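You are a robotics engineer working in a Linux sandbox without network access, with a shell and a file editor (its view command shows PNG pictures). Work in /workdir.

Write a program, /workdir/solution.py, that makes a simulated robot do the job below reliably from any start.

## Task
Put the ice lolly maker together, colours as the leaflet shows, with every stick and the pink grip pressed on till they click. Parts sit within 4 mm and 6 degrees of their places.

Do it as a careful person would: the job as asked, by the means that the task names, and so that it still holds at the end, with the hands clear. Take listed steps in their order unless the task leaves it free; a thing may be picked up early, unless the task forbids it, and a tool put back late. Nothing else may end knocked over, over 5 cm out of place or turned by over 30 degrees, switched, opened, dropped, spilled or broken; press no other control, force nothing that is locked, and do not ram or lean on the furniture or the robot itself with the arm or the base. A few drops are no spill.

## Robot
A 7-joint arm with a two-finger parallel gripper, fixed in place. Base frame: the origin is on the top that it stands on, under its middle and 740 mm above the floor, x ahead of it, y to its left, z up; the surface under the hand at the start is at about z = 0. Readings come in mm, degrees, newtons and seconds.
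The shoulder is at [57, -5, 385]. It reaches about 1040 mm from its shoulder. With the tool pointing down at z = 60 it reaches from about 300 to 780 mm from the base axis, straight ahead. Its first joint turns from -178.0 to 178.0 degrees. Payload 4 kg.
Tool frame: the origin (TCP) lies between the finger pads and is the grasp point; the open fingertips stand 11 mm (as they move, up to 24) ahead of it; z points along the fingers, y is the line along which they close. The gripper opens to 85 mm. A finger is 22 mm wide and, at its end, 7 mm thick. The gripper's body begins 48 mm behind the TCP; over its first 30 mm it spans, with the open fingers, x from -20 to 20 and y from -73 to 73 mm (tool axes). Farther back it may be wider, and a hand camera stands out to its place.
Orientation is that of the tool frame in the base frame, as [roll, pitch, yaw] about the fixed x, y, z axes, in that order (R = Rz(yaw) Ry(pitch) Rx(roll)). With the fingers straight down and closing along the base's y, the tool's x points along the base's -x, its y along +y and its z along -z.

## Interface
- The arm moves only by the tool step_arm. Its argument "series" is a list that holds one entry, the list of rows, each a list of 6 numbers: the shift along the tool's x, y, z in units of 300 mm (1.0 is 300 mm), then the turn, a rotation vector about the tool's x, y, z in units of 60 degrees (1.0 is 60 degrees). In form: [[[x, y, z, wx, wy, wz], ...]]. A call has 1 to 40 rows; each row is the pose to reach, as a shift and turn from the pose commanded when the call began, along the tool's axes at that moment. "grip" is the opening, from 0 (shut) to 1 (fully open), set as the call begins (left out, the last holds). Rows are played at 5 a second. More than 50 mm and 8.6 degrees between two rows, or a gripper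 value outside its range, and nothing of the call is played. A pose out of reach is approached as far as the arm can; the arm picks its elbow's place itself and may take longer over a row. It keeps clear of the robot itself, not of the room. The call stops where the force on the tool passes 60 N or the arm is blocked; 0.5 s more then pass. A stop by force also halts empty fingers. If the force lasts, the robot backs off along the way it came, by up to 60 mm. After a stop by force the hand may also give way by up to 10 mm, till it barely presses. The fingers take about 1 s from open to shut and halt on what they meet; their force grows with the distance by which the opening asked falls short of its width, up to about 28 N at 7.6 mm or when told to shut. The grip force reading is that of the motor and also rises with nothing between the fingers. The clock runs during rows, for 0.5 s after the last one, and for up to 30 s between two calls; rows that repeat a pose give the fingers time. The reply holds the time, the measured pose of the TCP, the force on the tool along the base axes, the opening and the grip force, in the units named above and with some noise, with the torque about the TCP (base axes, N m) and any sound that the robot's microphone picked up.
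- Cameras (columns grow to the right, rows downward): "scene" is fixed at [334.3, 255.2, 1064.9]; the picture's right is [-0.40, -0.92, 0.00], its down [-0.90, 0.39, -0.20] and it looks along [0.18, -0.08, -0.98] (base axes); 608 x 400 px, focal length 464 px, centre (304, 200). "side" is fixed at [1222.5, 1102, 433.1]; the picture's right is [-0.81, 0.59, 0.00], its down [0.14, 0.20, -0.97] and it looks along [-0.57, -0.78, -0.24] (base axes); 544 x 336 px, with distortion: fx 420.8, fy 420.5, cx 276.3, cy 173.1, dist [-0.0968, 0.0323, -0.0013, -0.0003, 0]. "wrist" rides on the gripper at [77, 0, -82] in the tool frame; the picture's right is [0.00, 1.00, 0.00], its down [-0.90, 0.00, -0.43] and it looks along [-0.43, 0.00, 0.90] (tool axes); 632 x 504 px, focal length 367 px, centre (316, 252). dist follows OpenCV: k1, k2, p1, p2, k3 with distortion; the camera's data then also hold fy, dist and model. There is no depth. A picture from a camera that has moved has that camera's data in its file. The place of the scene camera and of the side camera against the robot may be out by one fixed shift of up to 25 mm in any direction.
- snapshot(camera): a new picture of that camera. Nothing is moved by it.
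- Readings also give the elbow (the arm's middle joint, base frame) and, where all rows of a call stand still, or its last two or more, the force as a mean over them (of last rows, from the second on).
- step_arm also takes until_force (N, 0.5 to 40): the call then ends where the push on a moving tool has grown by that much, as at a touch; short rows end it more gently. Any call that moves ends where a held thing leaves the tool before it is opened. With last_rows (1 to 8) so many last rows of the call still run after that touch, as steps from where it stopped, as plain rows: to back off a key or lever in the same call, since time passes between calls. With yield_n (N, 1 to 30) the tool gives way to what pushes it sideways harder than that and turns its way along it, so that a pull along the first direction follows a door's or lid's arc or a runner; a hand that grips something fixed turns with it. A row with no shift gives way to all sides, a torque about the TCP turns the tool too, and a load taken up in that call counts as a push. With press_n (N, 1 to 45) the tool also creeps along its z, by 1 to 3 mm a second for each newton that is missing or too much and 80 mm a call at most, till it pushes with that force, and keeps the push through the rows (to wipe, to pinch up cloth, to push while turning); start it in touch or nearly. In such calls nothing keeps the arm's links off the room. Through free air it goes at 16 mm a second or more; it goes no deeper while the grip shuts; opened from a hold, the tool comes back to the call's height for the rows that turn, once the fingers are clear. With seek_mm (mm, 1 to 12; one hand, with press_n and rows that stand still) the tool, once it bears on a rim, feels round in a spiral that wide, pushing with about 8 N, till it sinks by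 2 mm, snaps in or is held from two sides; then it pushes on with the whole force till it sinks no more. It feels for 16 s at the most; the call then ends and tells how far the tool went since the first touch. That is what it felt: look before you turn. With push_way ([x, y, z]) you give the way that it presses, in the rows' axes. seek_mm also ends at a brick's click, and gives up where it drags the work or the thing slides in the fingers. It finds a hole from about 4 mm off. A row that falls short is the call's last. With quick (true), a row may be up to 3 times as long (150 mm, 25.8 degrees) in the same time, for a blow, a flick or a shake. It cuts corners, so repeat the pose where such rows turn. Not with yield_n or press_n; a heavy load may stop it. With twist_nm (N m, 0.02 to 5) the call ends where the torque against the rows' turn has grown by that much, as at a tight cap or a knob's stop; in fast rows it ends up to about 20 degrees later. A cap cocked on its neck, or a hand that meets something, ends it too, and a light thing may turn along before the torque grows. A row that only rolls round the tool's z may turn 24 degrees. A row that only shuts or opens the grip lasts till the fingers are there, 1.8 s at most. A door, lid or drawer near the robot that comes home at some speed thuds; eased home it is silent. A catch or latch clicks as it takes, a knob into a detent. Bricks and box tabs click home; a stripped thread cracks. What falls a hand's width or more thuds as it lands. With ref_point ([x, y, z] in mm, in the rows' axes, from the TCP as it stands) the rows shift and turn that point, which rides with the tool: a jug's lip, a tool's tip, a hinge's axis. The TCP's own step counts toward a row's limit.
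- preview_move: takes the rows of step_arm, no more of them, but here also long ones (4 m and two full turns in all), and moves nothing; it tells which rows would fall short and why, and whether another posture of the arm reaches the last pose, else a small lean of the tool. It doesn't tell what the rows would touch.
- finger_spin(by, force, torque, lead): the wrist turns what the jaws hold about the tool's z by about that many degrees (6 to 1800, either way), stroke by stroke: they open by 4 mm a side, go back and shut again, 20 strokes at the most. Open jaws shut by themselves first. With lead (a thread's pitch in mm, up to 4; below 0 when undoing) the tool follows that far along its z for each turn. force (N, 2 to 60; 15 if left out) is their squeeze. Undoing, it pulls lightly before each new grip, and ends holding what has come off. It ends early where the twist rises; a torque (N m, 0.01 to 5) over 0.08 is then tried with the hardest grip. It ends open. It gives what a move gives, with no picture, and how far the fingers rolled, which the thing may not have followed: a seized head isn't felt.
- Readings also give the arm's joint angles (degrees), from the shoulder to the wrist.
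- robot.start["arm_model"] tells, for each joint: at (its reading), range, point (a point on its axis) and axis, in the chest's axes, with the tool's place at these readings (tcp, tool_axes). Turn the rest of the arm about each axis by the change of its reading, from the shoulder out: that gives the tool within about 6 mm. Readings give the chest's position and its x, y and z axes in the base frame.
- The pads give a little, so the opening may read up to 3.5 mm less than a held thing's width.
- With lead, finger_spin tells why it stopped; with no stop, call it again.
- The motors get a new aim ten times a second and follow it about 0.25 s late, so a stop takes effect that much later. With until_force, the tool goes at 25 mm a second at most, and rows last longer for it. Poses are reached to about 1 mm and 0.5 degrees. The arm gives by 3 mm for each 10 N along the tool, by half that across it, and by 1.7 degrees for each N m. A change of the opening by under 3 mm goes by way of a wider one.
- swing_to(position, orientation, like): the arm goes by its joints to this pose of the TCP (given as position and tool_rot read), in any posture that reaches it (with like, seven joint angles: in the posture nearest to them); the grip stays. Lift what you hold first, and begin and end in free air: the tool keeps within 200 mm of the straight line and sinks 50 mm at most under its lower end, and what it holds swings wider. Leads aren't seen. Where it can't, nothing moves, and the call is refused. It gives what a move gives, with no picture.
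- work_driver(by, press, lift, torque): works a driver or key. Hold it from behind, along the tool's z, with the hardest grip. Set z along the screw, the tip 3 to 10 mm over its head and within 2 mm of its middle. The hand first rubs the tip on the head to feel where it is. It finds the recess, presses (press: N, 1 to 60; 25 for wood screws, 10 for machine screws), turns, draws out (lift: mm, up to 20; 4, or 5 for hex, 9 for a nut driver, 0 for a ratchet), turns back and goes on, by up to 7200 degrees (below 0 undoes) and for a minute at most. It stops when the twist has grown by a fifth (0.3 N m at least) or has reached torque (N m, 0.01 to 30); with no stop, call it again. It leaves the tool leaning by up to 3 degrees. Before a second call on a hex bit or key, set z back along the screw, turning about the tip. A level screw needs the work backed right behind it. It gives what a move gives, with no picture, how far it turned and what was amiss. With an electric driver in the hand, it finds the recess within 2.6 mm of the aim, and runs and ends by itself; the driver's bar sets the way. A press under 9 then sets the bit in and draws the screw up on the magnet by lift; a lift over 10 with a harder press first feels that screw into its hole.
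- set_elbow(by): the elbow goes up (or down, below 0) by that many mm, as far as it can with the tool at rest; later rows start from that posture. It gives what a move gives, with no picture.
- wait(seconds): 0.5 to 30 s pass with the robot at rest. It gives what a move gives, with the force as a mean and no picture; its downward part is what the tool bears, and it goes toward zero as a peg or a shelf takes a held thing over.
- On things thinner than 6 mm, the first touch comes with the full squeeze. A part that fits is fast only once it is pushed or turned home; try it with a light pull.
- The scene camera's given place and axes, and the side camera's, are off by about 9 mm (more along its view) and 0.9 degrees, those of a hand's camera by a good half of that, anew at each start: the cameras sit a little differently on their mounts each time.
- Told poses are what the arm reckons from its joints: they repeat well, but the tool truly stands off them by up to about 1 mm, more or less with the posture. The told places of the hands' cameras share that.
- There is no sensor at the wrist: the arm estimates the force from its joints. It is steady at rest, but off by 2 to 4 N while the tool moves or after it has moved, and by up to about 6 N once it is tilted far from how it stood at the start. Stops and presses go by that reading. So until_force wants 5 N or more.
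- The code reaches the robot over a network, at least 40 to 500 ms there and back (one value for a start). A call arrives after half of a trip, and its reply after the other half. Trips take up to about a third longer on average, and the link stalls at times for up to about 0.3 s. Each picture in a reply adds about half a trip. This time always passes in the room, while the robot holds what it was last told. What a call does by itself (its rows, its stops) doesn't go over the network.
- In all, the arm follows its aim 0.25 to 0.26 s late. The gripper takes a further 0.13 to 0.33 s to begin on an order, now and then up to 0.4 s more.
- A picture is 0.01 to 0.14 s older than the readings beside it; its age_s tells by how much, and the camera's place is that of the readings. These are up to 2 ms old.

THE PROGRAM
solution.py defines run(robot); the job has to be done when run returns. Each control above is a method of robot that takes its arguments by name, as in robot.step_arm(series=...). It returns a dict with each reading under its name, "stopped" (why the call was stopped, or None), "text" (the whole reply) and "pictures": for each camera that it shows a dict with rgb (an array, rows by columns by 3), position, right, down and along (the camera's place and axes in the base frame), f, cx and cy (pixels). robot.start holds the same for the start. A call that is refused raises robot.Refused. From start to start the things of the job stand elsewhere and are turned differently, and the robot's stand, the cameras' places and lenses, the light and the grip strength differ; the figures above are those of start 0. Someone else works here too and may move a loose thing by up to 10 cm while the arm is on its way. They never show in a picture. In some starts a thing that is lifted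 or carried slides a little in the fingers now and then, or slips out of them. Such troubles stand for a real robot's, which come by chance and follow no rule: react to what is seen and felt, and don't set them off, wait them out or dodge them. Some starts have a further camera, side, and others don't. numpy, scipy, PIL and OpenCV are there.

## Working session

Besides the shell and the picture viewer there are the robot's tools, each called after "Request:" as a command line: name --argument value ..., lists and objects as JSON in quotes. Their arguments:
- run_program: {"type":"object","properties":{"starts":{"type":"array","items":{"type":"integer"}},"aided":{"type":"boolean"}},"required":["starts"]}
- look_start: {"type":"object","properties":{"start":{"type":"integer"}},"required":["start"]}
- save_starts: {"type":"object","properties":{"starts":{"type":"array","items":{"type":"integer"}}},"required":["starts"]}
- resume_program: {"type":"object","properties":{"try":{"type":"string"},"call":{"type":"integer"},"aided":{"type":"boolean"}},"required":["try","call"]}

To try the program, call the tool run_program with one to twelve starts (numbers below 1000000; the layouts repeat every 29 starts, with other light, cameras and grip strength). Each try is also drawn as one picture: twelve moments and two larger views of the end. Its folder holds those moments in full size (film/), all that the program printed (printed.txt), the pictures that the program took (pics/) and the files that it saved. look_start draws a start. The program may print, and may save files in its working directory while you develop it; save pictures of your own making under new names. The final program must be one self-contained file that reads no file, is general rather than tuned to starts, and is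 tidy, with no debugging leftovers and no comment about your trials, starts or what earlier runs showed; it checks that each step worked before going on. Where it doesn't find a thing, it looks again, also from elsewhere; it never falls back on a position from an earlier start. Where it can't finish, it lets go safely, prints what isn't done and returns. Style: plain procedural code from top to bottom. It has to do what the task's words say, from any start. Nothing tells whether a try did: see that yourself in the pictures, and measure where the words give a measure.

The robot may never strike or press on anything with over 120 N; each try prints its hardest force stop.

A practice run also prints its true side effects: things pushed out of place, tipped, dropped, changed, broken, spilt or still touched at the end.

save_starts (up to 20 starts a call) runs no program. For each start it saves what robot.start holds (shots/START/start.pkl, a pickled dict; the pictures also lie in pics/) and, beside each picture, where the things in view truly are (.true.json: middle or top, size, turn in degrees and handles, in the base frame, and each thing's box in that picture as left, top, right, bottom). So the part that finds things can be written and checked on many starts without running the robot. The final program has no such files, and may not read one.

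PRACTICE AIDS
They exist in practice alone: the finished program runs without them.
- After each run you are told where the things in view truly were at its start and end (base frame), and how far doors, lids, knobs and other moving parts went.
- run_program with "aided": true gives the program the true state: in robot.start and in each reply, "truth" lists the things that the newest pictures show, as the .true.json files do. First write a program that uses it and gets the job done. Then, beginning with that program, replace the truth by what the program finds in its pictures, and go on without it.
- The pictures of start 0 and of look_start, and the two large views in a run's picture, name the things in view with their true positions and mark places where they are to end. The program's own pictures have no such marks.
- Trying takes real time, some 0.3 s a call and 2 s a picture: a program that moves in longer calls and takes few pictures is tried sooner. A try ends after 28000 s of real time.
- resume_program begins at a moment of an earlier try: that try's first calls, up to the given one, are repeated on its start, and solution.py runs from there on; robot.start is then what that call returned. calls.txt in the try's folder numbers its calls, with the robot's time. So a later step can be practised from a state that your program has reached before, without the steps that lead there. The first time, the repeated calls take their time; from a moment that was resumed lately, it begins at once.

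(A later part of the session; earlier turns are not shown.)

```bash
cd /workdir && cat src/p6_task.py
```

```text
# ---------------------------------------------------------------- keeping track of the parts

def seen_well(cell, view, name, pose):
    view, blockers = without_twin(view, name), obstacles(cell, [name])
    good, bad = agreement(view, name, pose, blockers)
    sharp, count = sharpness(view, name, pose, blockers)
    return good > max(45, 1.5 * bad) or good > 20 and count > 40 and sharp > 0.65 * count


def refit(cell, name, expected, views, spread, reach=8, starts=(), pivot=None):
    """Fits a part from where it is expected and from other starts; gives the best fit and its merit, at most 1."""
    views, blockers = [without_twin(view, name) for view in views], obstacles(cell, [name])
    skin = shape_of(name)["skin"]
    usual = sum(sharpness(view, name, expected, blockers)[1] for view in views)
    schedules = [(3, 3, 2, 2)] + [(reach, 0.7 * reach, 0.5 * reach, 4, 3, 2, 2)] * (reach > 3)
    fits = [fit_pose(views, name, start, blockers, reaches, spread, pivot)
            for start in (expected, *starts) for reaches in schedules]
    best = -np.inf, expected, 0
    for pose in [expected] + fits:
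        sharp, count = sum(sharpness(view, name, pose, blockers) for view in views)
        moved = np.log1p(np.square(apply(pose, skin) - apply(expected, skin)).sum(1).mean() / 3)
        score = (sharp - 0.35 * count - 4 * moved) / (0.325 * (usual + count) + 5) - 0.02 * moved
        best = max(best, (score, pose, sharp / (count + 5)), key=lambda fit: fit[0])
    return best[1:]


def adopt(cell, name, pose, views):
    """Keeps a part's pose and the newest views that bear it out."""
    cell["poses"][name] = pose
    cell["views"][name] = [view for view in views if seen_well(cell, view, name, pose)][-4:]


def take_stock(cell):
    """Surveys the bench and finds as many of the parts as the views show."""
    views, found = survey(cell), {}
    for view in views:
        view["poses"] = cell["poses"]
    for loose in (False, True):
        for name in STEPS:
            pose = None if name in cell["poses"] else recognise(cell, views, name, loose)
            if pose is not None:
                cell["poses"][name] = found[name] = pose
    for view in views:
        view["poses"] = dict(cell["poses"])
    for name, pose in found.items():
        adopt(cell, name, pose, views)


def forget(cell, name, place=None):
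    """Drops a part's pose, and keeps where to begin looking for it."""
    pose = cell["poses"].pop(name, None)
    cell["seated"].discard(name)
    cell["last_seen"][name] = spot(pose, shape_of(name)["core"]) if place is None else place


def examine(cell, name, place, views):
    """Looks at a place from several sides and recognises the part there; tells whether that worked."""
    for slant in (0, 35, 50, 50):
        things = [name], place + grid((-20, 20), (-20, 20), (5, 20))
        views = views + [look(cell, place, 230, views, things=things, slant=slant)]
        pose = recognise(cell, views, name)
        if pose is not None:
            place = spot(pose, shape_of(name)["core"])
            if sum(seen_well(cell, view, name, pose) for view in views) >= 2:
                views = [view for view in views if seen_well(cell, view, name, pose)]
                adopt(cell, name, refit(cell, name, pose, views, (4, 4, 4, 5, 5, 5))[0], views)
                return True
    return False


def places_to_search(cell, name):
    """Where a part was last, where the scene camera sees its colour, and then all over the bench."""
    if name in cell["last_seen"]:
        yield cell["last_seen"][name]
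    for row in (-30, 150, -250):
        yield from sightings(cell, [without_twin(scene_view(cell), name)], name, 2 if row == -30 else 1)
        yield from apply(cell["board"], grid((300, 0, -300, 550, -480), [row], [BOARD_TOP]))


def search(cell, name):
    """Finds a part whose pose isn't known."""
    for place in places_to_search(cell, name):
        try:
            view = look(cell, place, 350)
            pose = recognise(cell, [view], name)
            hints = [spot(pose, shape_of(name)["core"])] if pose is not None else []
            hints += list(sightings(cell, [without_twin(view, name)], name, 1))
            if hints and examine(cell, name, hints[0], [view]):
                return
        except Trouble:
            continue
    raise Defeat(f"the {name} is nowhere to be seen")


def follow(cell, name, view):
    """Refines a part's pose with a new view; tells whether the view leaves it where it was."""
    pose, blockers = cell["poses"][name], obstacles(cell, [name])
    if agreement(without_twin(view, name), name, pose, blockers).sum() < (150 if name == DECK else 35):
        return True
    alone, _ = refit(cell, name, pose, [view], (3, 3, 1, 3, 3, 5), 12)
    distance, angle = apart(alone, pose, shape_of(name)["core"])
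    if distance > 4 or angle > 8 or not seen_well(cell, view, name, alone):
        return False
    views = cell["views"][name] + [view]
    both, _ = refit(cell, name, pose, views, (2, 2, 2, 2, 2, 3), 3, [alone])
    if seen_well(cell, view, name, both):
        adopt(cell, name, both, views)
    else:
        adopt(cell, name, alone, [view])
    return True


def off_place(cell, name):
    """How far a part is beside its place, how far above it, and by how much it is turned."""
    pose, place, core = cell["poses"][name], place_of(cell, name), shape_of(name)["core"]
    offset = spot(pose, core) - spot(place, core)
    return norm(offset[:2]), offset[2], apart(pose, place)[1]


def settle(cell, *names):
    """Notes parts as seated, and sets all the seated ones exactly on what carries them."""
    cell["seated"].update(names)
    cell["poses"][DECK] = nearest_twin(cell["poses"][DECK], cell["poses"][STAND])
    for name in cell["seated"] - {STAND, DECK}:
        cell["poses"][name] = place_of(cell, name)


def showing(cell, views, name):
    """Of the points on top of a part that should be in sight, how many have its colour and how many another."""
    shape, pose, counts = shape_of(name), cell["poses"][name], np.zeros(len(LABELS))
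    skin = shape["skin"]
    points = apply(pose, skin if name == DECK else skin[skin[:, 2] >= 0.25 * skin[:, 2].max()] * [0.8, 0.8, 0.95])
    for view in views:
        in_sight = ~hidden(points, view["camera"][:3, 3], obstacles(cell, [name]))
        labels = labels_at(without_twin(view, name), project(view, points[in_sight])[0])
        counts += np.bincount(labels, minlength=len(LABELS))
    counts[[LABEL["hand"], LABEL["twin"], LABEL["other"]]] = 0
    return counts[LABEL[colour_of(name)]], counts.sum() - counts[LABEL[colour_of(name)]]


def inspect(cell):
    """Looks at the lolly maker from three sides and forgets the parts that aren't seen in their places."""
    middle, views = spot(cell["poses"][STAND], (0, 0, 100)), []
    for _ in range(3):
        views.append(look(cell, middle, 300, views, slant=40))
    for name in reversed(STEPS):
        covered = kind_of(name) == "mould" and colour_of(name) + " stick" in cell["seated"]
        if name in cell["seated"] and not covered:
            own, other = showing(cell, views, name)
            if other > own + 2:
                print(f"The {name} isn't seen in its place.")
                forget(cell, name)
    if cell["popped"]:
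        print("A part was heard to come loose: all that click are pressed again.")
        cell["seated"] = {name for name in cell["seated"] if kind_of(name) not in CLICKING}
        cell["popped"] = False


def relocate(cell):
    """Finds the seated deck where it has moved to, and takes the board and all on it to have moved along."""
    before = cell["poses"][DECK]
    forget(cell, DECK)
    search(cell, DECK)
    now = nearest_twin(cell["poses"][DECK], before)
    if abs(now - before)[2, 3] > 3 or tilt(now) > 3:
        raise Defeat("the lolly maker has been knocked out of its place")
    change = level_pose(now) @ inv(level_pose(before))
    for name, pose in cell["poses"].items():
        if name != DECK and floor_under(cell, pose[:3, 3]) > BOARD_TOP / 2:
            cell["poses"][name] = change @ pose
    cell["board"] = change @ cell["board"]
    settle(cell, DECK)


# ---------------------------------------------------------------- handling

TOUCH_FORCE, PRESS_FORCE = 8, 16


def slide(cell, pose, force, step=12):
    """Moves to a pose until the push grows by the force; gives the distance that is left."""
    if move(cell, pose, step, until_force=force):
        return 0
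    return norm(cell["tool"][:3, 3] - pose[:3, 3])


def withdraw(cell):
    """Takes the hand back from where it is by about a finger's length."""
    ways = exits(cell, cell["aim"], cell["joints"], obstacles(cell))
    move(cell, min(ways, key=lambda way: abs(way[2] - 80))[0], step=20)


def check_grip(cell):
    """Raises where the fingers have lost what they held."""
    if cell["held"] and cell["opening"] < 0.8:
        name, held = cell["held"]
        cell["held"] = None
        place = spot(cell["tool"] @ held, shape_of(name)["core"])
        forget(cell, name, np.r_[place[:2], BOARD_TOP])
        raise Trouble(f"the {name} has slipped out of the fingers")


def measure_hold(cell, guesses=()):
    """Finds how the part sits in the fingers; gives the view."""
    check_grip(cell)
    name, held = cell["held"]
    view = snapshot(cell)
    pads, expected = view["tool"] @ frame((0, 0, 14)), view["tool"] @ held
    starts = [view["tool"] @ guess for guess in guesses]
    pose, merit = refit(cell, name, expected, [view], (1.2, 0.7, 1.2, 0.6, 2.5, 0.6), 12, starts, pads)
    for slips, reach in ((grid((-5, 0, 5), (-4, 0, 6, 12), (-32, -16, -7, 0, 7, 16, 32)), 16),
                         (grid((-1.5, 0, 1.5), (-2, 0, 2), (-4, 0, 4)), 3)):
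        if merit < 0.7:
            starts = pads @ frame(np.insert(slips[:, :2], 1, 0, axis=1)) @ about("y", slips[:, 2]) @ inv(pads) @ pose
            pose, merit = refit(cell, name, expected, [view], (2.5, 0.7, 2.5, 1.5, 4, 1.5), reach, starts, pads)
    cell["hold_known"] = merit > (0.45 if abs(cell["opening"] - cell["width"]) < 3 else 0.7)
    if cell["hold_known"]:
        cell["held"] = name, inv(view["tool"]) @ pose
    view["poses"][name] = view["tool"] @ cell["held"][1]
    return view


def pick(cell, name, plan):
    """Takes a part as planned and lifts it clear."""
    cell["tried"].append(cell["poses"][name] @ plan["hand"])
    set_fingers(cell, plan["width"] + plan["gap"])
    travel(cell, shifted(cell["poses"][name] @ plan["hand"], plan["way_in"]), plan["joints"])
    if not follow(cell, name, snapshot(cell)):
        forget(cell, name)
        raise Trouble(f"the {name} isn't where it was")
    hand = cell["poses"][name] @ plan["hand"]
    forget(cell, name)
    move(cell, shifted(hand, 0.8 * plan["way_in"]), step=20, rest=0)
    if slide(cell, shifted(hand, 0.15 * plan["way_in"]), TOUCH_FORCE) > 0 or slide(cell, hand, TOUCH_FORCE, 2) > 2:
        move(cell, shifted(hand, plan["way_in"]), step=20)
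        raise Trouble(f"the fingers met something on their way to the {name}")
    set_fingers(cell, 0)
    if not max(0.8, plan["width"] - 9) < cell["opening"] < plan["width"] + 5:
        set_fingers(cell, plan["width"] + plan["gap"])
        move(cell, shifted(hand, plan["way_in"]), step=20)
        raise Trouble(f"the fingers didn't close on the {name} as they should")
    cell.update(held=(name, inv(plan["firm"])), width=plan["width"], stages=plan.get("stages"), refusals=0,
                hold_known=False, pressed=False)
    for offset in plan["way_out"][[3, 6]]:
        if slide(cell, shifted(hand, offset), 20, 20) > 5:
            pause(cell)
            check_grip(cell)
            move(cell, hand, step=10, until_force=TOUCH_FORCE)
            set_fingers(cell, plan["width"] + plan["gap"])
            cell["held"] = None
            move(cell, shifted(hand, plan["way_in"]), step=20)
            raise Trouble(f"the {name} doesn't come free")
    measure_hold(cell, [inv(plan["hand"])])


def held_grasp(cell):
    """A table with the grasp that the hand has now."""
    hands = inv(cell["held"][1])[None]
    return dict(hand=hands, firm=hands, width=np.array([cell["opening"]]), cost=np.zeros(1))


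def bring_above(cell, plan):
    """Carries the part to above its goal and measures the hold there; gives the view if the hold is still the same."""
    name, held = cell["held"]
    cell["tried"].append(plan["goal"] @ inv(held))
    travel(cell, shifted(plan["goal"] @ inv(held), ENTRY[kind_of(name)] * UP), plan["joints"])
    cell["tried"].pop()
    view = measure_hold(cell)
    distance, angle = apart(cell["held"][1], held, shape_of(name)["core"])
    return view if distance < 3 and angle < 4 else None


def let_go(cell):
    """Opens the fingers, takes the hand back and looks where the part has come to rest."""
    name, held = cell["held"]
    pose = cell["tool"] @ held
    move(cell, cell["tool"], rest=0)
    set_fingers(cell, cell["opening"] + RELEASE_GAP)
    cell["held"], cell["poses"][name] = None, pose
    withdraw(cell)
    view = snapshot(cell)
    starts = [nearest_twin(slot, pose) for slot in slots(cell, name) if apart(slot, pose)[0] < 40]
    fitted, _ = refit(cell, name, pose, [view], (3, 3, 2, 4, 4, 4), 14, starts)
    view["poses"][name] = fitted if seen_well(cell, view, name, fitted) else pose
    adopt(cell, name, view["poses"][name], [view])


def press_down(cell, hand):
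    """Pushes the hand down past this pose until it bears, and feels round for the way in if nothing has clicked."""
    if not cell["clicked"]:
        slide(cell, shifted(hand, -12 * UP), PRESS_FORCE, 1)
    check_grip(cell)
    if not cell["clicked"]:
        down = -cell["aim"][2, :3]
        reply = cell["robot"].step_arm(series=[[[0] * 6] * 3], press_n=PRESS_FORCE + 4, seek_mm=6,
                                       push_way=down.tolist())
        note(cell, reply, None)


def insert(cell, plan):
    """Lowers the held part into its place, and presses it home if it is to click."""
    name, kind = cell["held"][0], kind_of(cell["held"][0])
    view = bring_above(cell, plan)
    if view is None or not cell["hold_known"]:
        return
    if name != DECK:
        if not follow(cell, DECK, view):
            return relocate(cell)
        settle(cell)
    hand = nearest_twin(place_of(cell, name), plan["goal"]) @ inv(cell["held"][1])
    above = shifted(hand, ENTRY[kind] * UP)
    move(cell, above, step=20)
    cell["clicked"] = False
    left = slide(cell, shifted(hand, 8 * UP), PRESS_FORCE if kind == "stick" else TOUCH_FORCE, 3)
    check_grip(cell)
    if left > max(ENTRY[kind] - 35, 3):
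        move(cell, above, step=20)
        cell["refusals"] += 1
        raise Trouble(f"the {name} doesn't go in")
    if kind in CLICKING:
        press_down(cell, hand)
    elif not left:
        slide(cell, shifted(hand, UP), TOUCH_FORCE, 2)
    check_grip(cell)
    let_go(cell)
    if kind in CLICKING and cell["clicked"]:
        settle(cell, name)


def press_home(cell, name):
    """Presses with the shut fingers on top of a part that stands in its place but hasn't clicked."""
    place, top = place_of(cell, name), np.vstack(shape_of(name)["solids"])[:, 2].max()
    hands = place @ hand_pose((0, 0, top + fingertip(0)), np.arange(0, 360, 90))
    balls, ways = hand_balls(0), np.outer((60, 0), UP)
    room = clearance(apply(hands, balls[:, :3]), balls[:, 3], obstacles(cell, [name]))
    cost, joints = arm_cost(cell, shifted(np.repeat(hands[:, None], 2, 1), ways), np.where(room > 2, -room / 20, np.inf))
    if not np.isfinite(cost).any():
        raise Trouble(f"there is no way to press on the {name}")
    hand = hands[cost.argmin()]
    set_fingers(cell, 0)
    travel(cell, shifted(hand, ways[0]), joints[cost.argmin(), 0])
    cell["clicked"] = False
    if not slide(cell, shifted(hand, 3 * UP), PRESS_FORCE, 3):
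        slide(cell, shifted(hand, -12 * UP), PRESS_FORCE, 1)
    home = cell["clicked"] or abs(cell["tool"][2, 3] - hand[2, 3]) < 1.5
    move(cell, shifted(hand, ways[0]), step=20)
    if not home:
        raise Trouble(f"the {name} doesn't click")
    settle(cell, name)


def set_down(cell, plan):
    """Puts the held part on a stage."""
    if bring_above(cell, plan) is not None:
        hand = plan["goal"] @ inv(cell["held"][1])
        move(cell, shifted(hand, ENTRY[kind_of(cell["held"][0])] * UP), step=20)
        if not slide(cell, shifted(hand, 8 * UP), TOUCH_FORCE):
            slide(cell, shifted(hand, -1.5 * UP), TOUCH_FORCE - 2, 1.5)
        check_grip(cell)
        let_go(cell)


def stage_options(cell, name):
    """Lists of stages for the held part: the planned ones, those that lead on to its place, any, and as it hangs."""
    if cell["stages"] and cell["hold_known"]:
        yield cell["stages"]
    if seat_of(name)[0] in cell["seated"] and cell["hold_known"]:
        yield good_stages(cell, name, fit_for_seat(cell, name, 2), 2)
    yield [(0, pose) for group in stages(cell, name, cell["hold_known"]) for pose in group]
    balls = hand_and_load(cell)
    yield [(0, hand_pose(place + (balls[:, 2] + balls[:, 3]).max() * UP, heading) @ cell["held"][1])
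           for place in free_places(cell, name) for heading in range(0, 360, 60)]


def deliver(cell, due):
    """Puts the held part in its place if it is due and the grasp allows that, or else on a stage."""
    name, grasp = cell["held"][0], held_grasp(cell)
    if name == due and cell["hold_known"] and not cell["stages"] and cell["refusals"] < 2:
        plan = best_of(putting(cell, name, shifted(place_of(cell, name), UP), grasp, 0.5))
        if plan:
            return insert(cell, plan)
    for options in filter(None, stage_options(cell, name)):
        for lift in (0, 4, 12):
            plan = best_of(staging(cell, name, grasp, [(cost, shifted(pose, lift * UP)) for cost, pose in options], 1))
            if plan:
                return set_down(cell, plan)
    raise Trouble(f"there is no place to put the {name} down")


def plan_pick(cell, name):
    """The part to take next on the way to putting this one in its place, and how to take it."""
    for margin in (2, 0.5):
        onward = fit_for_seat(cell, name, margin)
        direct = best_of(taking(cell, name, cell["poses"][name], onward, margin))
        if direct and direct["cost"] < 9:
            return name, direct
        staged = plan_staging(cell, name, good_stages(cell, name, onward, margin), margin)
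        if direct and (not staged or direct["cost"] < staged["cost"] + 6):
            return name, direct
        if staged:
            return name, staged
    distances = {other: norm((pose - cell["poses"][name])[:3, 3]) for other, pose in cell["poses"].items()}
    for other in sorted(distances, key=distances.get):
        if other not in cell["seated"] and distances[other] < 130:
            anywhere = [(0, pose) for group in stages(cell, other, other == name) for pose in group]
            staged = plan_staging(cell, other, anywhere, 0.5)
            if staged:
                return other, staged
    forget(cell, name)
    raise Trouble(f"there is no way to take the {name}")


# ---------------------------------------------------------------- the job

def next_action(cell, name):
    """Does what brings a part nearer to being seated, going by what has been seen and felt."""
    check_grip(cell)
    if cell["held"]:
        return deliver(cell, name)
    if name not in cell["poses"]:
        return search(cell, name)
    beside, above, angle = off_place(cell, name)
    if kind_of(name) in CLICKING and beside < 5 and above < 30 and angle < 12 and not cell["pressed"]:
        cell["pressed"] = True
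        return press_home(cell, name)
    views = cell["views"][name]
    if len(views) < (2 if tilt(cell["poses"][name]) > 8 else 1):
        forget(cell, name)
        return examine(cell, name, cell["last_seen"][name], views)
    if kind_of(name) not in CLICKING and beside < 3 and abs(above) < 3 and angle < 5:
        return settle(cell, name)
    return pick(cell, *plan_pick(cell, name))


def install(cell, name):
    """Does one step of the leaflet."""
    setbacks = 0
    cell.update(tried=[], pressed=False)
    for _ in range(40):
        if name in cell["seated"]:
            return
        try:
            next_action(cell, name)
        except Trouble as trouble:
            print(f"{name}: {trouble}")
            setbacks += 1
            if setbacks > 12:
                break
            pause(cell)
    raise Defeat(f"the {name} won't go in its place")


def give_up(cell):
    """Puts down what the hand holds and takes the hand clear."""
    for _ in range(3):
        try:
            check_grip(cell)
            if cell["held"]:
                deliver(cell, None)
        except Trouble:
            pause(cell)
    if cell["held"]:
        slide(cell, shifted(cell["aim"], (BOARD_TOP - cell["aim"][2, 3]) * UP), TOUCH_FORCE)
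        let_go(cell)
    withdraw(cell)


def assemble(cell):
    """Does the steps that are still to do, in their order, until a look at the whole shows all parts in place."""
    for _ in range(3 * len(STEPS)):
        to_do = [name for name in STEPS if name not in cell["seated"]]
        if to_do:
            install(cell, to_do[0])
        if len(to_do) <= 1 or cell["popped"]:
            inspect(cell)
            if cell["seated"].issuperset(STEPS):
                return
    raise Defeat("parts keep coming out of their places")


def run(robot):
    cell = new_cell(robot)
    try:
        take_stock(cell)
        assemble(cell)
        print("The lolly maker is put together.")
    except (Trouble, Defeat) as reason:
        print(f"Stopped: {reason}.")
        give_up(cell)
        print("Not in place:", ", ".join(name for name in STEPS if name not in cell["seated"]) or "not known")
```

```bash
cd /workdir && cat src/p4_look.py src/p4b_find.py
```

```text
# ---------------------------------------------------------------- looking round

def marks(patches, spacing):
    """Sample points of flat patches, each with a row of scores for the colour classes seen there."""
    points, scores = [], []
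    random = np.random.default_rng(0)
    for pose, x, y, fitting, clashing in patches:
        count = int(np.ceil((x[1] - x[0]) * (y[1] - y[0]) / spacing ** 2))
        points.append(apply(pose, np.c_[random.uniform(*x, count), random.uniform(*y, count), np.zeros(count)]))
        row = [(name in fitting) - (name in clashing) for name in LABELS]
        scores.append(np.tile(row, (count, 1)))
    return np.vstack(points), np.vstack(scores)


def board_marks(spacing):
    def level(z):
        return frame((0, 0, z))

    top = [((-415, 415), (-140, -110)), ((-125, 130), (25, 140)), ((305, 415), (-110, 140)), ((130, 305), (115, 140)),
           ((-135, -115), (-110, 20)), ((115, 135), (-110, 20))]
    round_it = [((-415, 415), (-175, -145)), ((-415, 415), (145, 165)), ((420, 450), (-140, 140)),
                ((-450, -420), (-140, 140))]
    return marks([(level(20), x, y, ["walnut"], NEUTRAL + ("oak",)) for x, y in top]
                 + [(level(0), x, y, ["oak"], ["walnut"]) for x, y in round_it]
                 + [(level(24), (-108, 108), (-115, 11), NEUTRAL + ("pale",), WOOD),
                    (level(50), (-250, -135), (-105, 125), NEUTRAL, WOOD),
                    (level(80), (140, 295), (-88, 108), NEUTRAL, WOOD),
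                    (level(24), (-405, -280), (-70, 110), ["pale"], NEUTRAL)], spacing)


def rack_marks():
    """Points just inside and just outside the racks' rims."""
    points, scores = [], []
    row = np.array([name in NEUTRAL for name in LABELS], float)
    for ring in SHAPES["racks"]["rims"]:
        for first, last in zip(ring, np.roll(ring, -1, 0)):
            line = np.linspace(first, last, 2 * int(norm(last - first) / 8) + 1)[1::2]
            for inward in (3, 8, -3, -8):
                points.append(line + inward * np.cross(UP, unit(last - first)))
                scores.append(np.tile(np.sign(inward) * row, (len(line), 1)))
    return np.vstack(points), np.vstack(scores)


def leaflet_marks():
    inside = [((-210, 210), (0, 25)), ((-210, -185), (25, 200)), ((185, 210), (25, 200))]
    outside = [((-235, -210), (0, 120)), ((210, 235), (0, 120)), ((-235, 235), (-25, 0))]
    return marks([(LEAFLET_FACE, x, y, NEUTRAL, WOOD) for x, y in inside]
                 + [(LEAFLET_FACE, x, y, WOOD, NEUTRAL) for x, y in outside], 11)


def best_match(views, samples, centre, xs, ys, headings):
    """The pose round the centre at which the samples fit the views best, and its mean score."""
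    points, scores = samples
    offsets = grid(xs, ys, [0]) @ centre[:3, :3].T
    best = -np.inf, centre
    for heading in headings:
        pose = centre @ about("z", heading)
        places = (apply(pose, points) + offsets[:, None]).astype(np.float32)
        total = sum(scores[np.arange(len(points)), labels_at(view, project(view, places)[0])].mean(1)
                    for view in views)
        if total.max() > best[0]:
            best = total.max(), shifted(pose, offsets[total.argmax()])
    return best[1], best[0]


def span(reach, step):
    return np.arange(-reach, reach + step / 2, step)


def white_balance(view, board):
    """The gains that make the stand white."""
    points = apply(board @ STAND_ON_BOARD, grid(span(80, 8), span(40, 8), [4]))
    pixels = project(view, points)[0]
    colours = np.stack([lookup(view["picture"]["rgb"][..., k], pixels) for k in range(3)], -1).astype(float)
    plain = (colours.min(1) > np.maximum(0.75 * colours.max(1), 40)) & (colours.max(1) < 250)
    if plain.sum() < 30:
        return np.ones(3)
    white = np.median(colours[plain] / colours[plain].mean(1, keepdims=True), 0)
    return np.array([0.985, 1.005, 1.01]) / white


def snapshot(cell):
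    """A view from the hand camera, with the fingers marked in it."""
    picture = cell["robot"].snapshot(camera="wrist")["pictures"]["wrist"]
    return hand_view(cell, picture, cell["opening"])


def hand_view(cell, picture, opening):
    view = make_view(picture, cell["gains"], cell["mount_error"])
    view.update(tool=view["told"] @ inv(cell["mount"]), opening=opening, poses=dict(cell["poses"]))
    cover_fingers(view, view["tool"], opening)
    return view


def scene_view(cell):
    picture = cell["robot"].snapshot(camera="scene")["pictures"]["scene"]
    return dict(make_view(picture, cell["scene_gains"], cell["scene_error"]), poses=dict(cell["poses"]))


def viewpoint(cell, point, distance, earlier=(), new_heading=False, things=None, slant=0):
    """Poses and joints from which the hand camera sees the point well at a slant, and unlike the earlier views."""
    choices = grid(np.arange(0, 360, 15), (-20, -5, 10, 25, 40, 55), (distance, distance + 50, distance + 100))
    poses = hand_pose((0, 0, 0), choices[:, 0], choices[:, 1])
    cameras = poses @ cell["mount"]
    sight = cameras[:, :3, :3] @ unit(np.array([0, -0.14, 1]))
    poses = shifted(poses, point - sight * choices[:, 2:] - cameras[:, :3, 3])
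    joints, cost = choose_postures(poses[:, None], cell["joints"])
    cost += (choices[:, 2] - distance) / 40
    cost += (18 if slant else 6) * (1 - np.cos(np.arccos(-sight[:, 2]) - np.radians(slant)))
    for view in earlier:
        angle = np.degrees(np.arccos(np.clip(sight @ unit(point - view["camera"][:3, 3]), -1, 1)))
        cost += np.maximum(35 - angle, 0) / 7
        if new_heading:
            cost += 2.5 * np.maximum(poses[:, :3, 1] @ view["tool"][:3, 1] + 0.3, 0)
    balls, boxes = hand_and_load(cell), obstacles(cell)
    cost[clearance(apply(poses, balls[:, :3]), balls[:, 3], boxes) < 32] = np.inf
    cost[poses[:, 2, 3] < cell["lowest_look"]] = np.inf
    if things is not None:
        blockers = obstacles(cell, things[0])
        for index in np.argsort(cost)[:60]:
            eye = (poses[index] @ cell["mount"])[:3, 3]
            cost[index] += 12 * hidden(things[1], eye, blockers).mean() - 12
    order = [index for index in np.argsort(cost)[:4] if np.isfinite(cost[index])]
    return [(poses[index], joints[index, 0]) for index in order]


def look(cell, point, distance, earlier=(), **options):
    """Goes to where the point can be seen and takes a picture."""
    for pose, joints in viewpoint(cell, point, distance, earlier, **options):
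        try:
            travel(cell, pose, joints)
        except Trouble:
            continue
        return snapshot(cell)
    raise Trouble("no place to look from")


def calibrate(cell, views, reaches):
    """Fits the board's pose and the hand camera's mounting error to the racks; gives the share of edges that fit."""
    spread = np.array([50, 50, 0.5, 0.02, 0.02, 10, 5, 5, 5, 0.6, 0.6, 0.6])
    neutral = [LABEL[name] for name in NEUTRAL]
    blockers = placed(cell["board"] @ STAND_ON_BOARD, SHAPES["stand"]["boxes"])
    for name, pose in cell["poses"].items():
        blockers += placed(pose, shape_of(name)["boxes"])
    for reach in reaches:
        rows, errors = [], []
        for view in views:
            view["camera"] = view["told"] @ cell["mount_error"]
            points, error, slopes = edge_errors(view, SHAPES["racks"], cell["board"], blockers, neutral, reach)
            rows.append(np.c_[twist_rows(points, slopes, cell["board"]), -twist_rows(points, slopes, view["camera"])])
            errors.append(error)
        rows, errors = np.vstack(rows), np.concatenate(errors)
        drift = np.r_[0, 0, cell["board"][2, 3], twist(inv(level_pose(cell["board"])) @ cell["board"])[3:5], 0,
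                      twist(cell["mount_error"])]
        step = robust_step(rows, errors, max(0.5, reach / 4), drift, spread)
        cell["board"] = cell["board"] @ frame(step[:3], step[3:6])
        cell["mount_error"] = cell["mount_error"] @ frame(step[6:9], step[9:])
    for view in views:
        view["camera"] = view["told"] @ cell["mount_error"]
    errors = np.concatenate([colour_border(view, *outline(view, SHAPES["racks"], cell["board"], blockers)[1:3],
                                           neutral, 1) for view in views])
    return np.isfinite(errors).sum() / max(len(errors), 100)


def place_board(cell, views):
    """Refines the board's pose, and matches it afresh where that doesn't fit."""
    if calibrate(cell, views, (10, 7, 5, 3)) < 0.55 or len(views) == 1:
        cell["mount_error"] = np.eye(4)
        for view in views:
            view["camera"] = view["told"]
        board = shifted(level_pose(cell["board"]), -cell["board"][2, 3] * UP)
        cell["board"], _ = best_match(views, rack_marks(), board, span(68, 4), span(68, 4), span(3, 1.5))
        calibrate(cell, views, (14, 10, 7, 5, 3))


def level_pose(pose):
    """The upright pose with the same position and heading."""
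    return frame(pose[:3, 3], (0, 0, np.degrees(np.arctan2(pose[1, 0], pose[0, 0]))))


def board_in_scene(picture):
    """The board's pose as the scene camera has it, how well it fits, and that camera's gains."""
    view = make_view(picture)
    middle = unproject(view, view["centre"][None], 0)[0]
    board, _ = best_match([view], board_marks(36), frame(middle), span(450, 22.5), span(450, 22.5), range(0, 360, 6))
    gains = white_balance(view, board)
    board, score = best_match([make_view(picture, gains)], board_marks(12), board, span(24, 4), span(24, 4), span(6, 1))
    return board, score, gains


def find_leaflet(cell, views):
    samples = leaflet_marks()
    rough, _ = best_match(views, samples, cell["board"] @ frame((-30, 290, 0)), span(220, 20), span(80, 10), span(20, 5))
    cell["leaflet"], _ = best_match(views, samples, rough, span(16, 4), span(10, 2.5), span(4, 1))


def survey(cell):
    """Finds the board, the stand and the leaflet, and calibrates the cameras on them; gives the views taken."""
    picture = cell["robot"].start["pictures"]["scene"]
    board, score, gains = board_in_scene(picture)
    for turn in (-40, 80):
        if score > 0.4:
            break
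        aside = np.array([cell["joints"][0] + turn, 0, 0, 95, 0, 80, cell["joints"][6]])
        travel(cell, arm_chain(aside)[2], aside)
        again = cell["robot"].snapshot(camera="scene")["pictures"]["scene"]
        board, score, gains, picture = max([(board, score, gains, picture), (*board_in_scene(again), again)],
                                           key=lambda found: found[1])
    if score < 0.2:
        raise Trouble("the drying board isn't in sight")
    cell.update(board=board, scene_gains=gains)
    find_leaflet(cell, [make_view(picture, gains)])
    cell["poses"][STAND] = board @ STAND_ON_BOARD

    first = look(cell, spot(board, (0, -20, 50)), 370)
    cell["board"], _ = best_match([first], board_marks(10), board, span(60, 4), span(60, 4), span(4, 1))
    cell["gains"] = white_balance(first, cell["board"])
    cell["poses"].clear()
    views = [hand_view(cell, first["picture"], first["opening"])]
    place_board(cell, views)
    cell["leaflet"] = cell["board"] @ inv(board) @ cell["leaflet"]
    for x, y, fresh in ((-250, 10, True), (-220, 10, False), (0, 50, False), (250, 10, True), (310, 0, False)):
        point = spot(cell["board"], (x, y, 50))
        views.append(look(cell, point, 310, views[:1] if x == 0 else views[-1:], new_heading=not fresh))
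        place_board(cell, views)
    if calibrate(cell, views, (4, 3, 2, 2, 2)) < 0.45:
        raise Trouble("the hand camera's pictures don't fit the racks")
    cell["scene_error"] = inv(told_camera(picture)) @ cell["board"] @ inv(board) @ told_camera(picture)
    cell["overview"] = views + [make_view(picture, gains, cell["scene_error"])]
    find_leaflet(cell, cell["overview"])
    cell["poses"][STAND] = fit_pose(views, STAND, cell["board"] @ STAND_ON_BOARD, [], (2, 2, 2),
                                            (1, 1, 0.1, 0.03, 0.03, 0.5))
    cell["lowest_look"] = 0
    return views


def new_cell(robot):
    """All that the program knows; the rest is added as it is seen."""
    cell = dict(robot=robot, poses={}, views={}, last_seen={}, tried=[], seated={STAND}, held=None,
                clicked=False, popped=False, lowest_look=215, gains=np.ones(3), mount_error=np.eye(4))
    note(cell, robot.start, None)
    cell["mount"] = inv(cell["tool"]) @ told_camera(robot.start["pictures"]["wrist"])
    return cell


# ---------------------------------------------------------------- recognising parts

def attitudes(name):
    """Orientations that cover the ways in which a part may stand or lie."""
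    if kind_of(name) == "deck":
        return about("z", np.arange(0, 180, 5))
    found = [about("z", np.arange(0, 180, 12))]
    for lean in (25, 50, 70, 88, 103, 118, 135, 158, 180):
        headings = np.linspace(0, 360, 1 + int(24 * np.sin(np.radians(lean))), endpoint=False)
        found += [about("z", headings) @ about("x", lean) @ about("z", roll) for roll in range(0, 180, 30)]
    return np.concatenate(found)


def rack_slots(cell, name):
    if kind_of(name) == "stick":
        return [cell["board"] @ frame((*hole, 80)) for hole in STICK_HOLES + STICK_RACK]
    if kind_of(name) == "mould":
        return [cell["board"] @ frame((*hole, BOARD_TOP), (0, 0, 90)) for hole in MOULD_HOLES + MOULD_RACK]
    return []


def place_of(cell, name):
    base, seat = seat_of(name)
    return cell["poses"][base] @ seat


def slots(cell, name):
    """The poses that a part has in its rack and in the lolly maker."""
    return rack_slots(cell, name) + ([place_of(cell, name)] if seat_of(name)[0] in cell["seated"] else [])


def furniture_depths(cell, view):
    """The depth of the fixed things at every fourth pixel."""
    if "depths" not in view:
        rows, columns = (np.arange(0, size + 2, 4) for size in view["labels"].shape)
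        rays = rays_of(view, grid(rows, columns)[:, ::-1])
        view["depths"] = first_hit(view["camera"][:3, 3], rays, obstacles(cell, STEPS)).reshape(len(rows), -1)
    return view["depths"]


def evidence(cell, views, name, points, blur):
    """How much the views speak for each point lying within the part; blur is in mm."""
    worth = np.zeros(len(LABELS), np.float32)
    worth[[LABEL[colour] for colour in WOOD + NEUTRAL]] = -1.5
    worth[LABEL["other"]] = -0.5
    worth[LABEL[colour_of(name)]] = 1
    total = np.zeros(len(points), np.float32)
    for view in views:
        pixels, depth = project(view, points)
        sigma = np.clip(blur * view["focal"] / np.median(depth), 0.5, 30)
        in_sight = (depth > 20) & (depth < lookup(furniture_depths(cell, view), pixels / 4) + 3)
        total += in_sight * lookup(cv2.GaussianBlur(worth[view["labels"]], (0, 0), sigma), pixels)
    return total


def spaced(points, scores, distance, count):
    """The indices of the best points that keep this distance from each other."""
    picks, scores = [], np.array(scores, float)
    while len(picks) < count and np.isfinite(scores).any():
        picks.append(int(scores.argmax()))
        scores[norm(points - points[picks[-1]], axis=1) < distance] = -np.inf
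    return picks


def sightings(cell, views, name, count=7):
    """The places where the views show most of a part's colour, the likeliest first."""
    points = [np.zeros((0, 3))]
    for view in views:
        pixels = 4 * np.argwhere(view["labels"][::4, ::4] == LABEL[colour_of(name)])[:, ::-1]
        pixels = pixels[::1 + len(pixels) // 1500]
        points += [unproject(view, pixels, z) for z in range(8, 140, 8)]
    points = np.vstack(points)
    local = apply(inv(cell["board"]), points)
    on_bench = (abs(local[:, 0]) < 800) & (local[:, 1] > BENCH_Y[0]) & (local[:, 1] < BENCH_Y[1] + 90)
    points = points[on_bench]
    points = points[clearance(points[:, None], 0, obstacles(cell, STEPS), 5) > 2]
    if not len(points):
        return points
    size = np.ptp(shape_of(name)["skin"], axis=0).max()
    scores = evidence(cell, views, name, points, size / 20) - points[:, 2] / 1000
    return points[spaced(points, np.where(scores > 0, scores, -np.inf), size / 2, count)]


def guesses(cell, views, name, place, count=5):
    """The poses near a place in which the part's surface keeps best within its colour in all views."""
    shape = shape_of(name)
    skin = shape["skin"] - shape["core"]
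    radius = norm(skin, axis=1).max()
    voxel, half = radius / 18, 36
    points = place + grid(*[np.arange(-half, half + 1)] * 3) * voxel
    volume = evidence(cell, views, name, points, 2.5)
    likely = np.flatnonzero(volume > -0.5)
    volume[likely[clearance(points[likely, None], 0, obstacles(cell, STEPS), 1) < -voxel / 2]] = -2
    strides = np.array([(2 * half + 1) ** 2, 2 * half + 1, 1])

    def indices(offsets):
        return np.rint(offsets / voxel).astype(np.int32) @ strides

    def rate(poses):
        offsets = np.clip(apply(poses, skin) - place, -half * voxel, half * voxel)
        return volume[len(volume) // 2 + indices(offsets)].mean(-1)

    cores = grid(*[span(16, 2)] * 3) * voxel
    cores = cores[np.argsort(norm(cores, axis=1) / radius - volume[len(volume) // 2 + indices(cores)])[:300]]
    turns = attitudes(name)
    scores = volume[len(volume) // 2 + indices(cores)[:, None, None] + indices(apply(turns, skin))].mean(-1)
    poses = shifted(turns, place + cores[scores.argmax(0)])
    poses = poses[spaced(feature(poses), scores.max(0), 0.45 * radius, 4 * count)]
    random = np.random.default_rng(0)
    for size in (1, 0.7, 0.5, 0.35, 0.25):
        nudges = random.normal(size=(120, 6)) * size * np.repeat([voxel * 1.3, 3 if radius > 100 else 9], 3)
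        nudges[0] = 0
        trials = poses[:, None] @ frame(nudges[:, :3], nudges[:, 3:])
        poses = trials[np.arange(len(poses)), rate(trials).argmax(1)]
    return poses[spaced(feature(poses), rate(poses), 0.3 * radius, count)] @ frame(np.negative(shape["core"]))


def feature(poses):
    """Coordinates in which like poses lie close together, also if they are half a turn apart."""
    across = (poses[:, :3, 0, None] * poses[:, None, :3, 0]).reshape(-1, 9)
    return np.c_[poses[:, :3, 3], 50 * poses[:, :3, 2], 30 * across]


def floor_under(cell, point):
    x, y, _ = spot(inv(cell["board"]), point)
    return cell["board"][2, 3] + (BOARD_TOP if abs(x) < BOARD[0][1][0] and abs(y) < BOARD[0][1][1] else 0)


def lengths_of(views, name, pose, blockers):
    return np.array([agreement(view, name, pose, blockers) for view in views])


def in_slots(cell, views, name):
    """Fitted poses in the slots that show the part's colour, each with the trust that it deserves."""
    poses, skin = np.array(slots(cell, name)).reshape(-1, 4, 4), shape_of(name)["skin"]
    tops = apply(poses, skin[skin[:, 2] >= np.median(skin[:, 2])])
    for pose, top in zip(poses, tops):
        if evidence(cell, views, name, top, 0).mean() > 0.3:
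            yield fit_pose(views, name, pose, obstacles(cell, STEPS), (4, 3, 2), (1.5, 1.5, 0.7, 1, 1, 2)), 1.2


def near_place(cell, views, name, place):
    """Fitted poses near a place, each with the trust that it deserves."""
    shape, blockers, reaches = shape_of(name), obstacles(cell, STEPS), (11, 9, 7, 6, 5, 4, 3)
    for guess in guesses(cell, views, name, place):
        pose = fit_pose(views, name, guess, blockers, reaches)
        resting = -5 < clearance(apply(pose, shape["skin"]), 0, obstacles(cell, [name])) < 7
        yield pose, (1.0 if kind_of(name) == "stick" else 0.9) * (1.0 if resting else 0.6)
        if kind_of(name) != "stick":
            upright = level_pose(pose @ frame(shape["core"])) @ frame(np.negative(shape["core"]))
            upright[2, 3] = floor_under(cell, upright[:3, 3])
            yield fit_pose(views, name, upright, blockers, reaches, (20, 20, 0.7, 0.3, 0.3, 25)), 1.1


def recognise(cell, views, name, loose=True):
    """The pose that the views bear out best, or None."""
    for view in views:
        furniture_depths(cell, view)
    views = [without_twin(view, name) for view in views]
    blockers = obstacles(cell, STEPS)
    searches = [in_slots(cell, views, name)]
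    if loose:
        searches += [near_place(cell, views, name, place) for place in sightings(cell, views, name)]
    best = (70 if loose else 200), None
    for search in searches:
        for pose, trust in search:
            good, bad = lengths_of(views, name, pose, blockers).sum(0)
            if trust * good - 1.5 * bad > best[0] and good > 2 * bad:
                best = trust * good - 1.5 * bad, pose
        if best[0] > 280:
            break
    return best[1]
```

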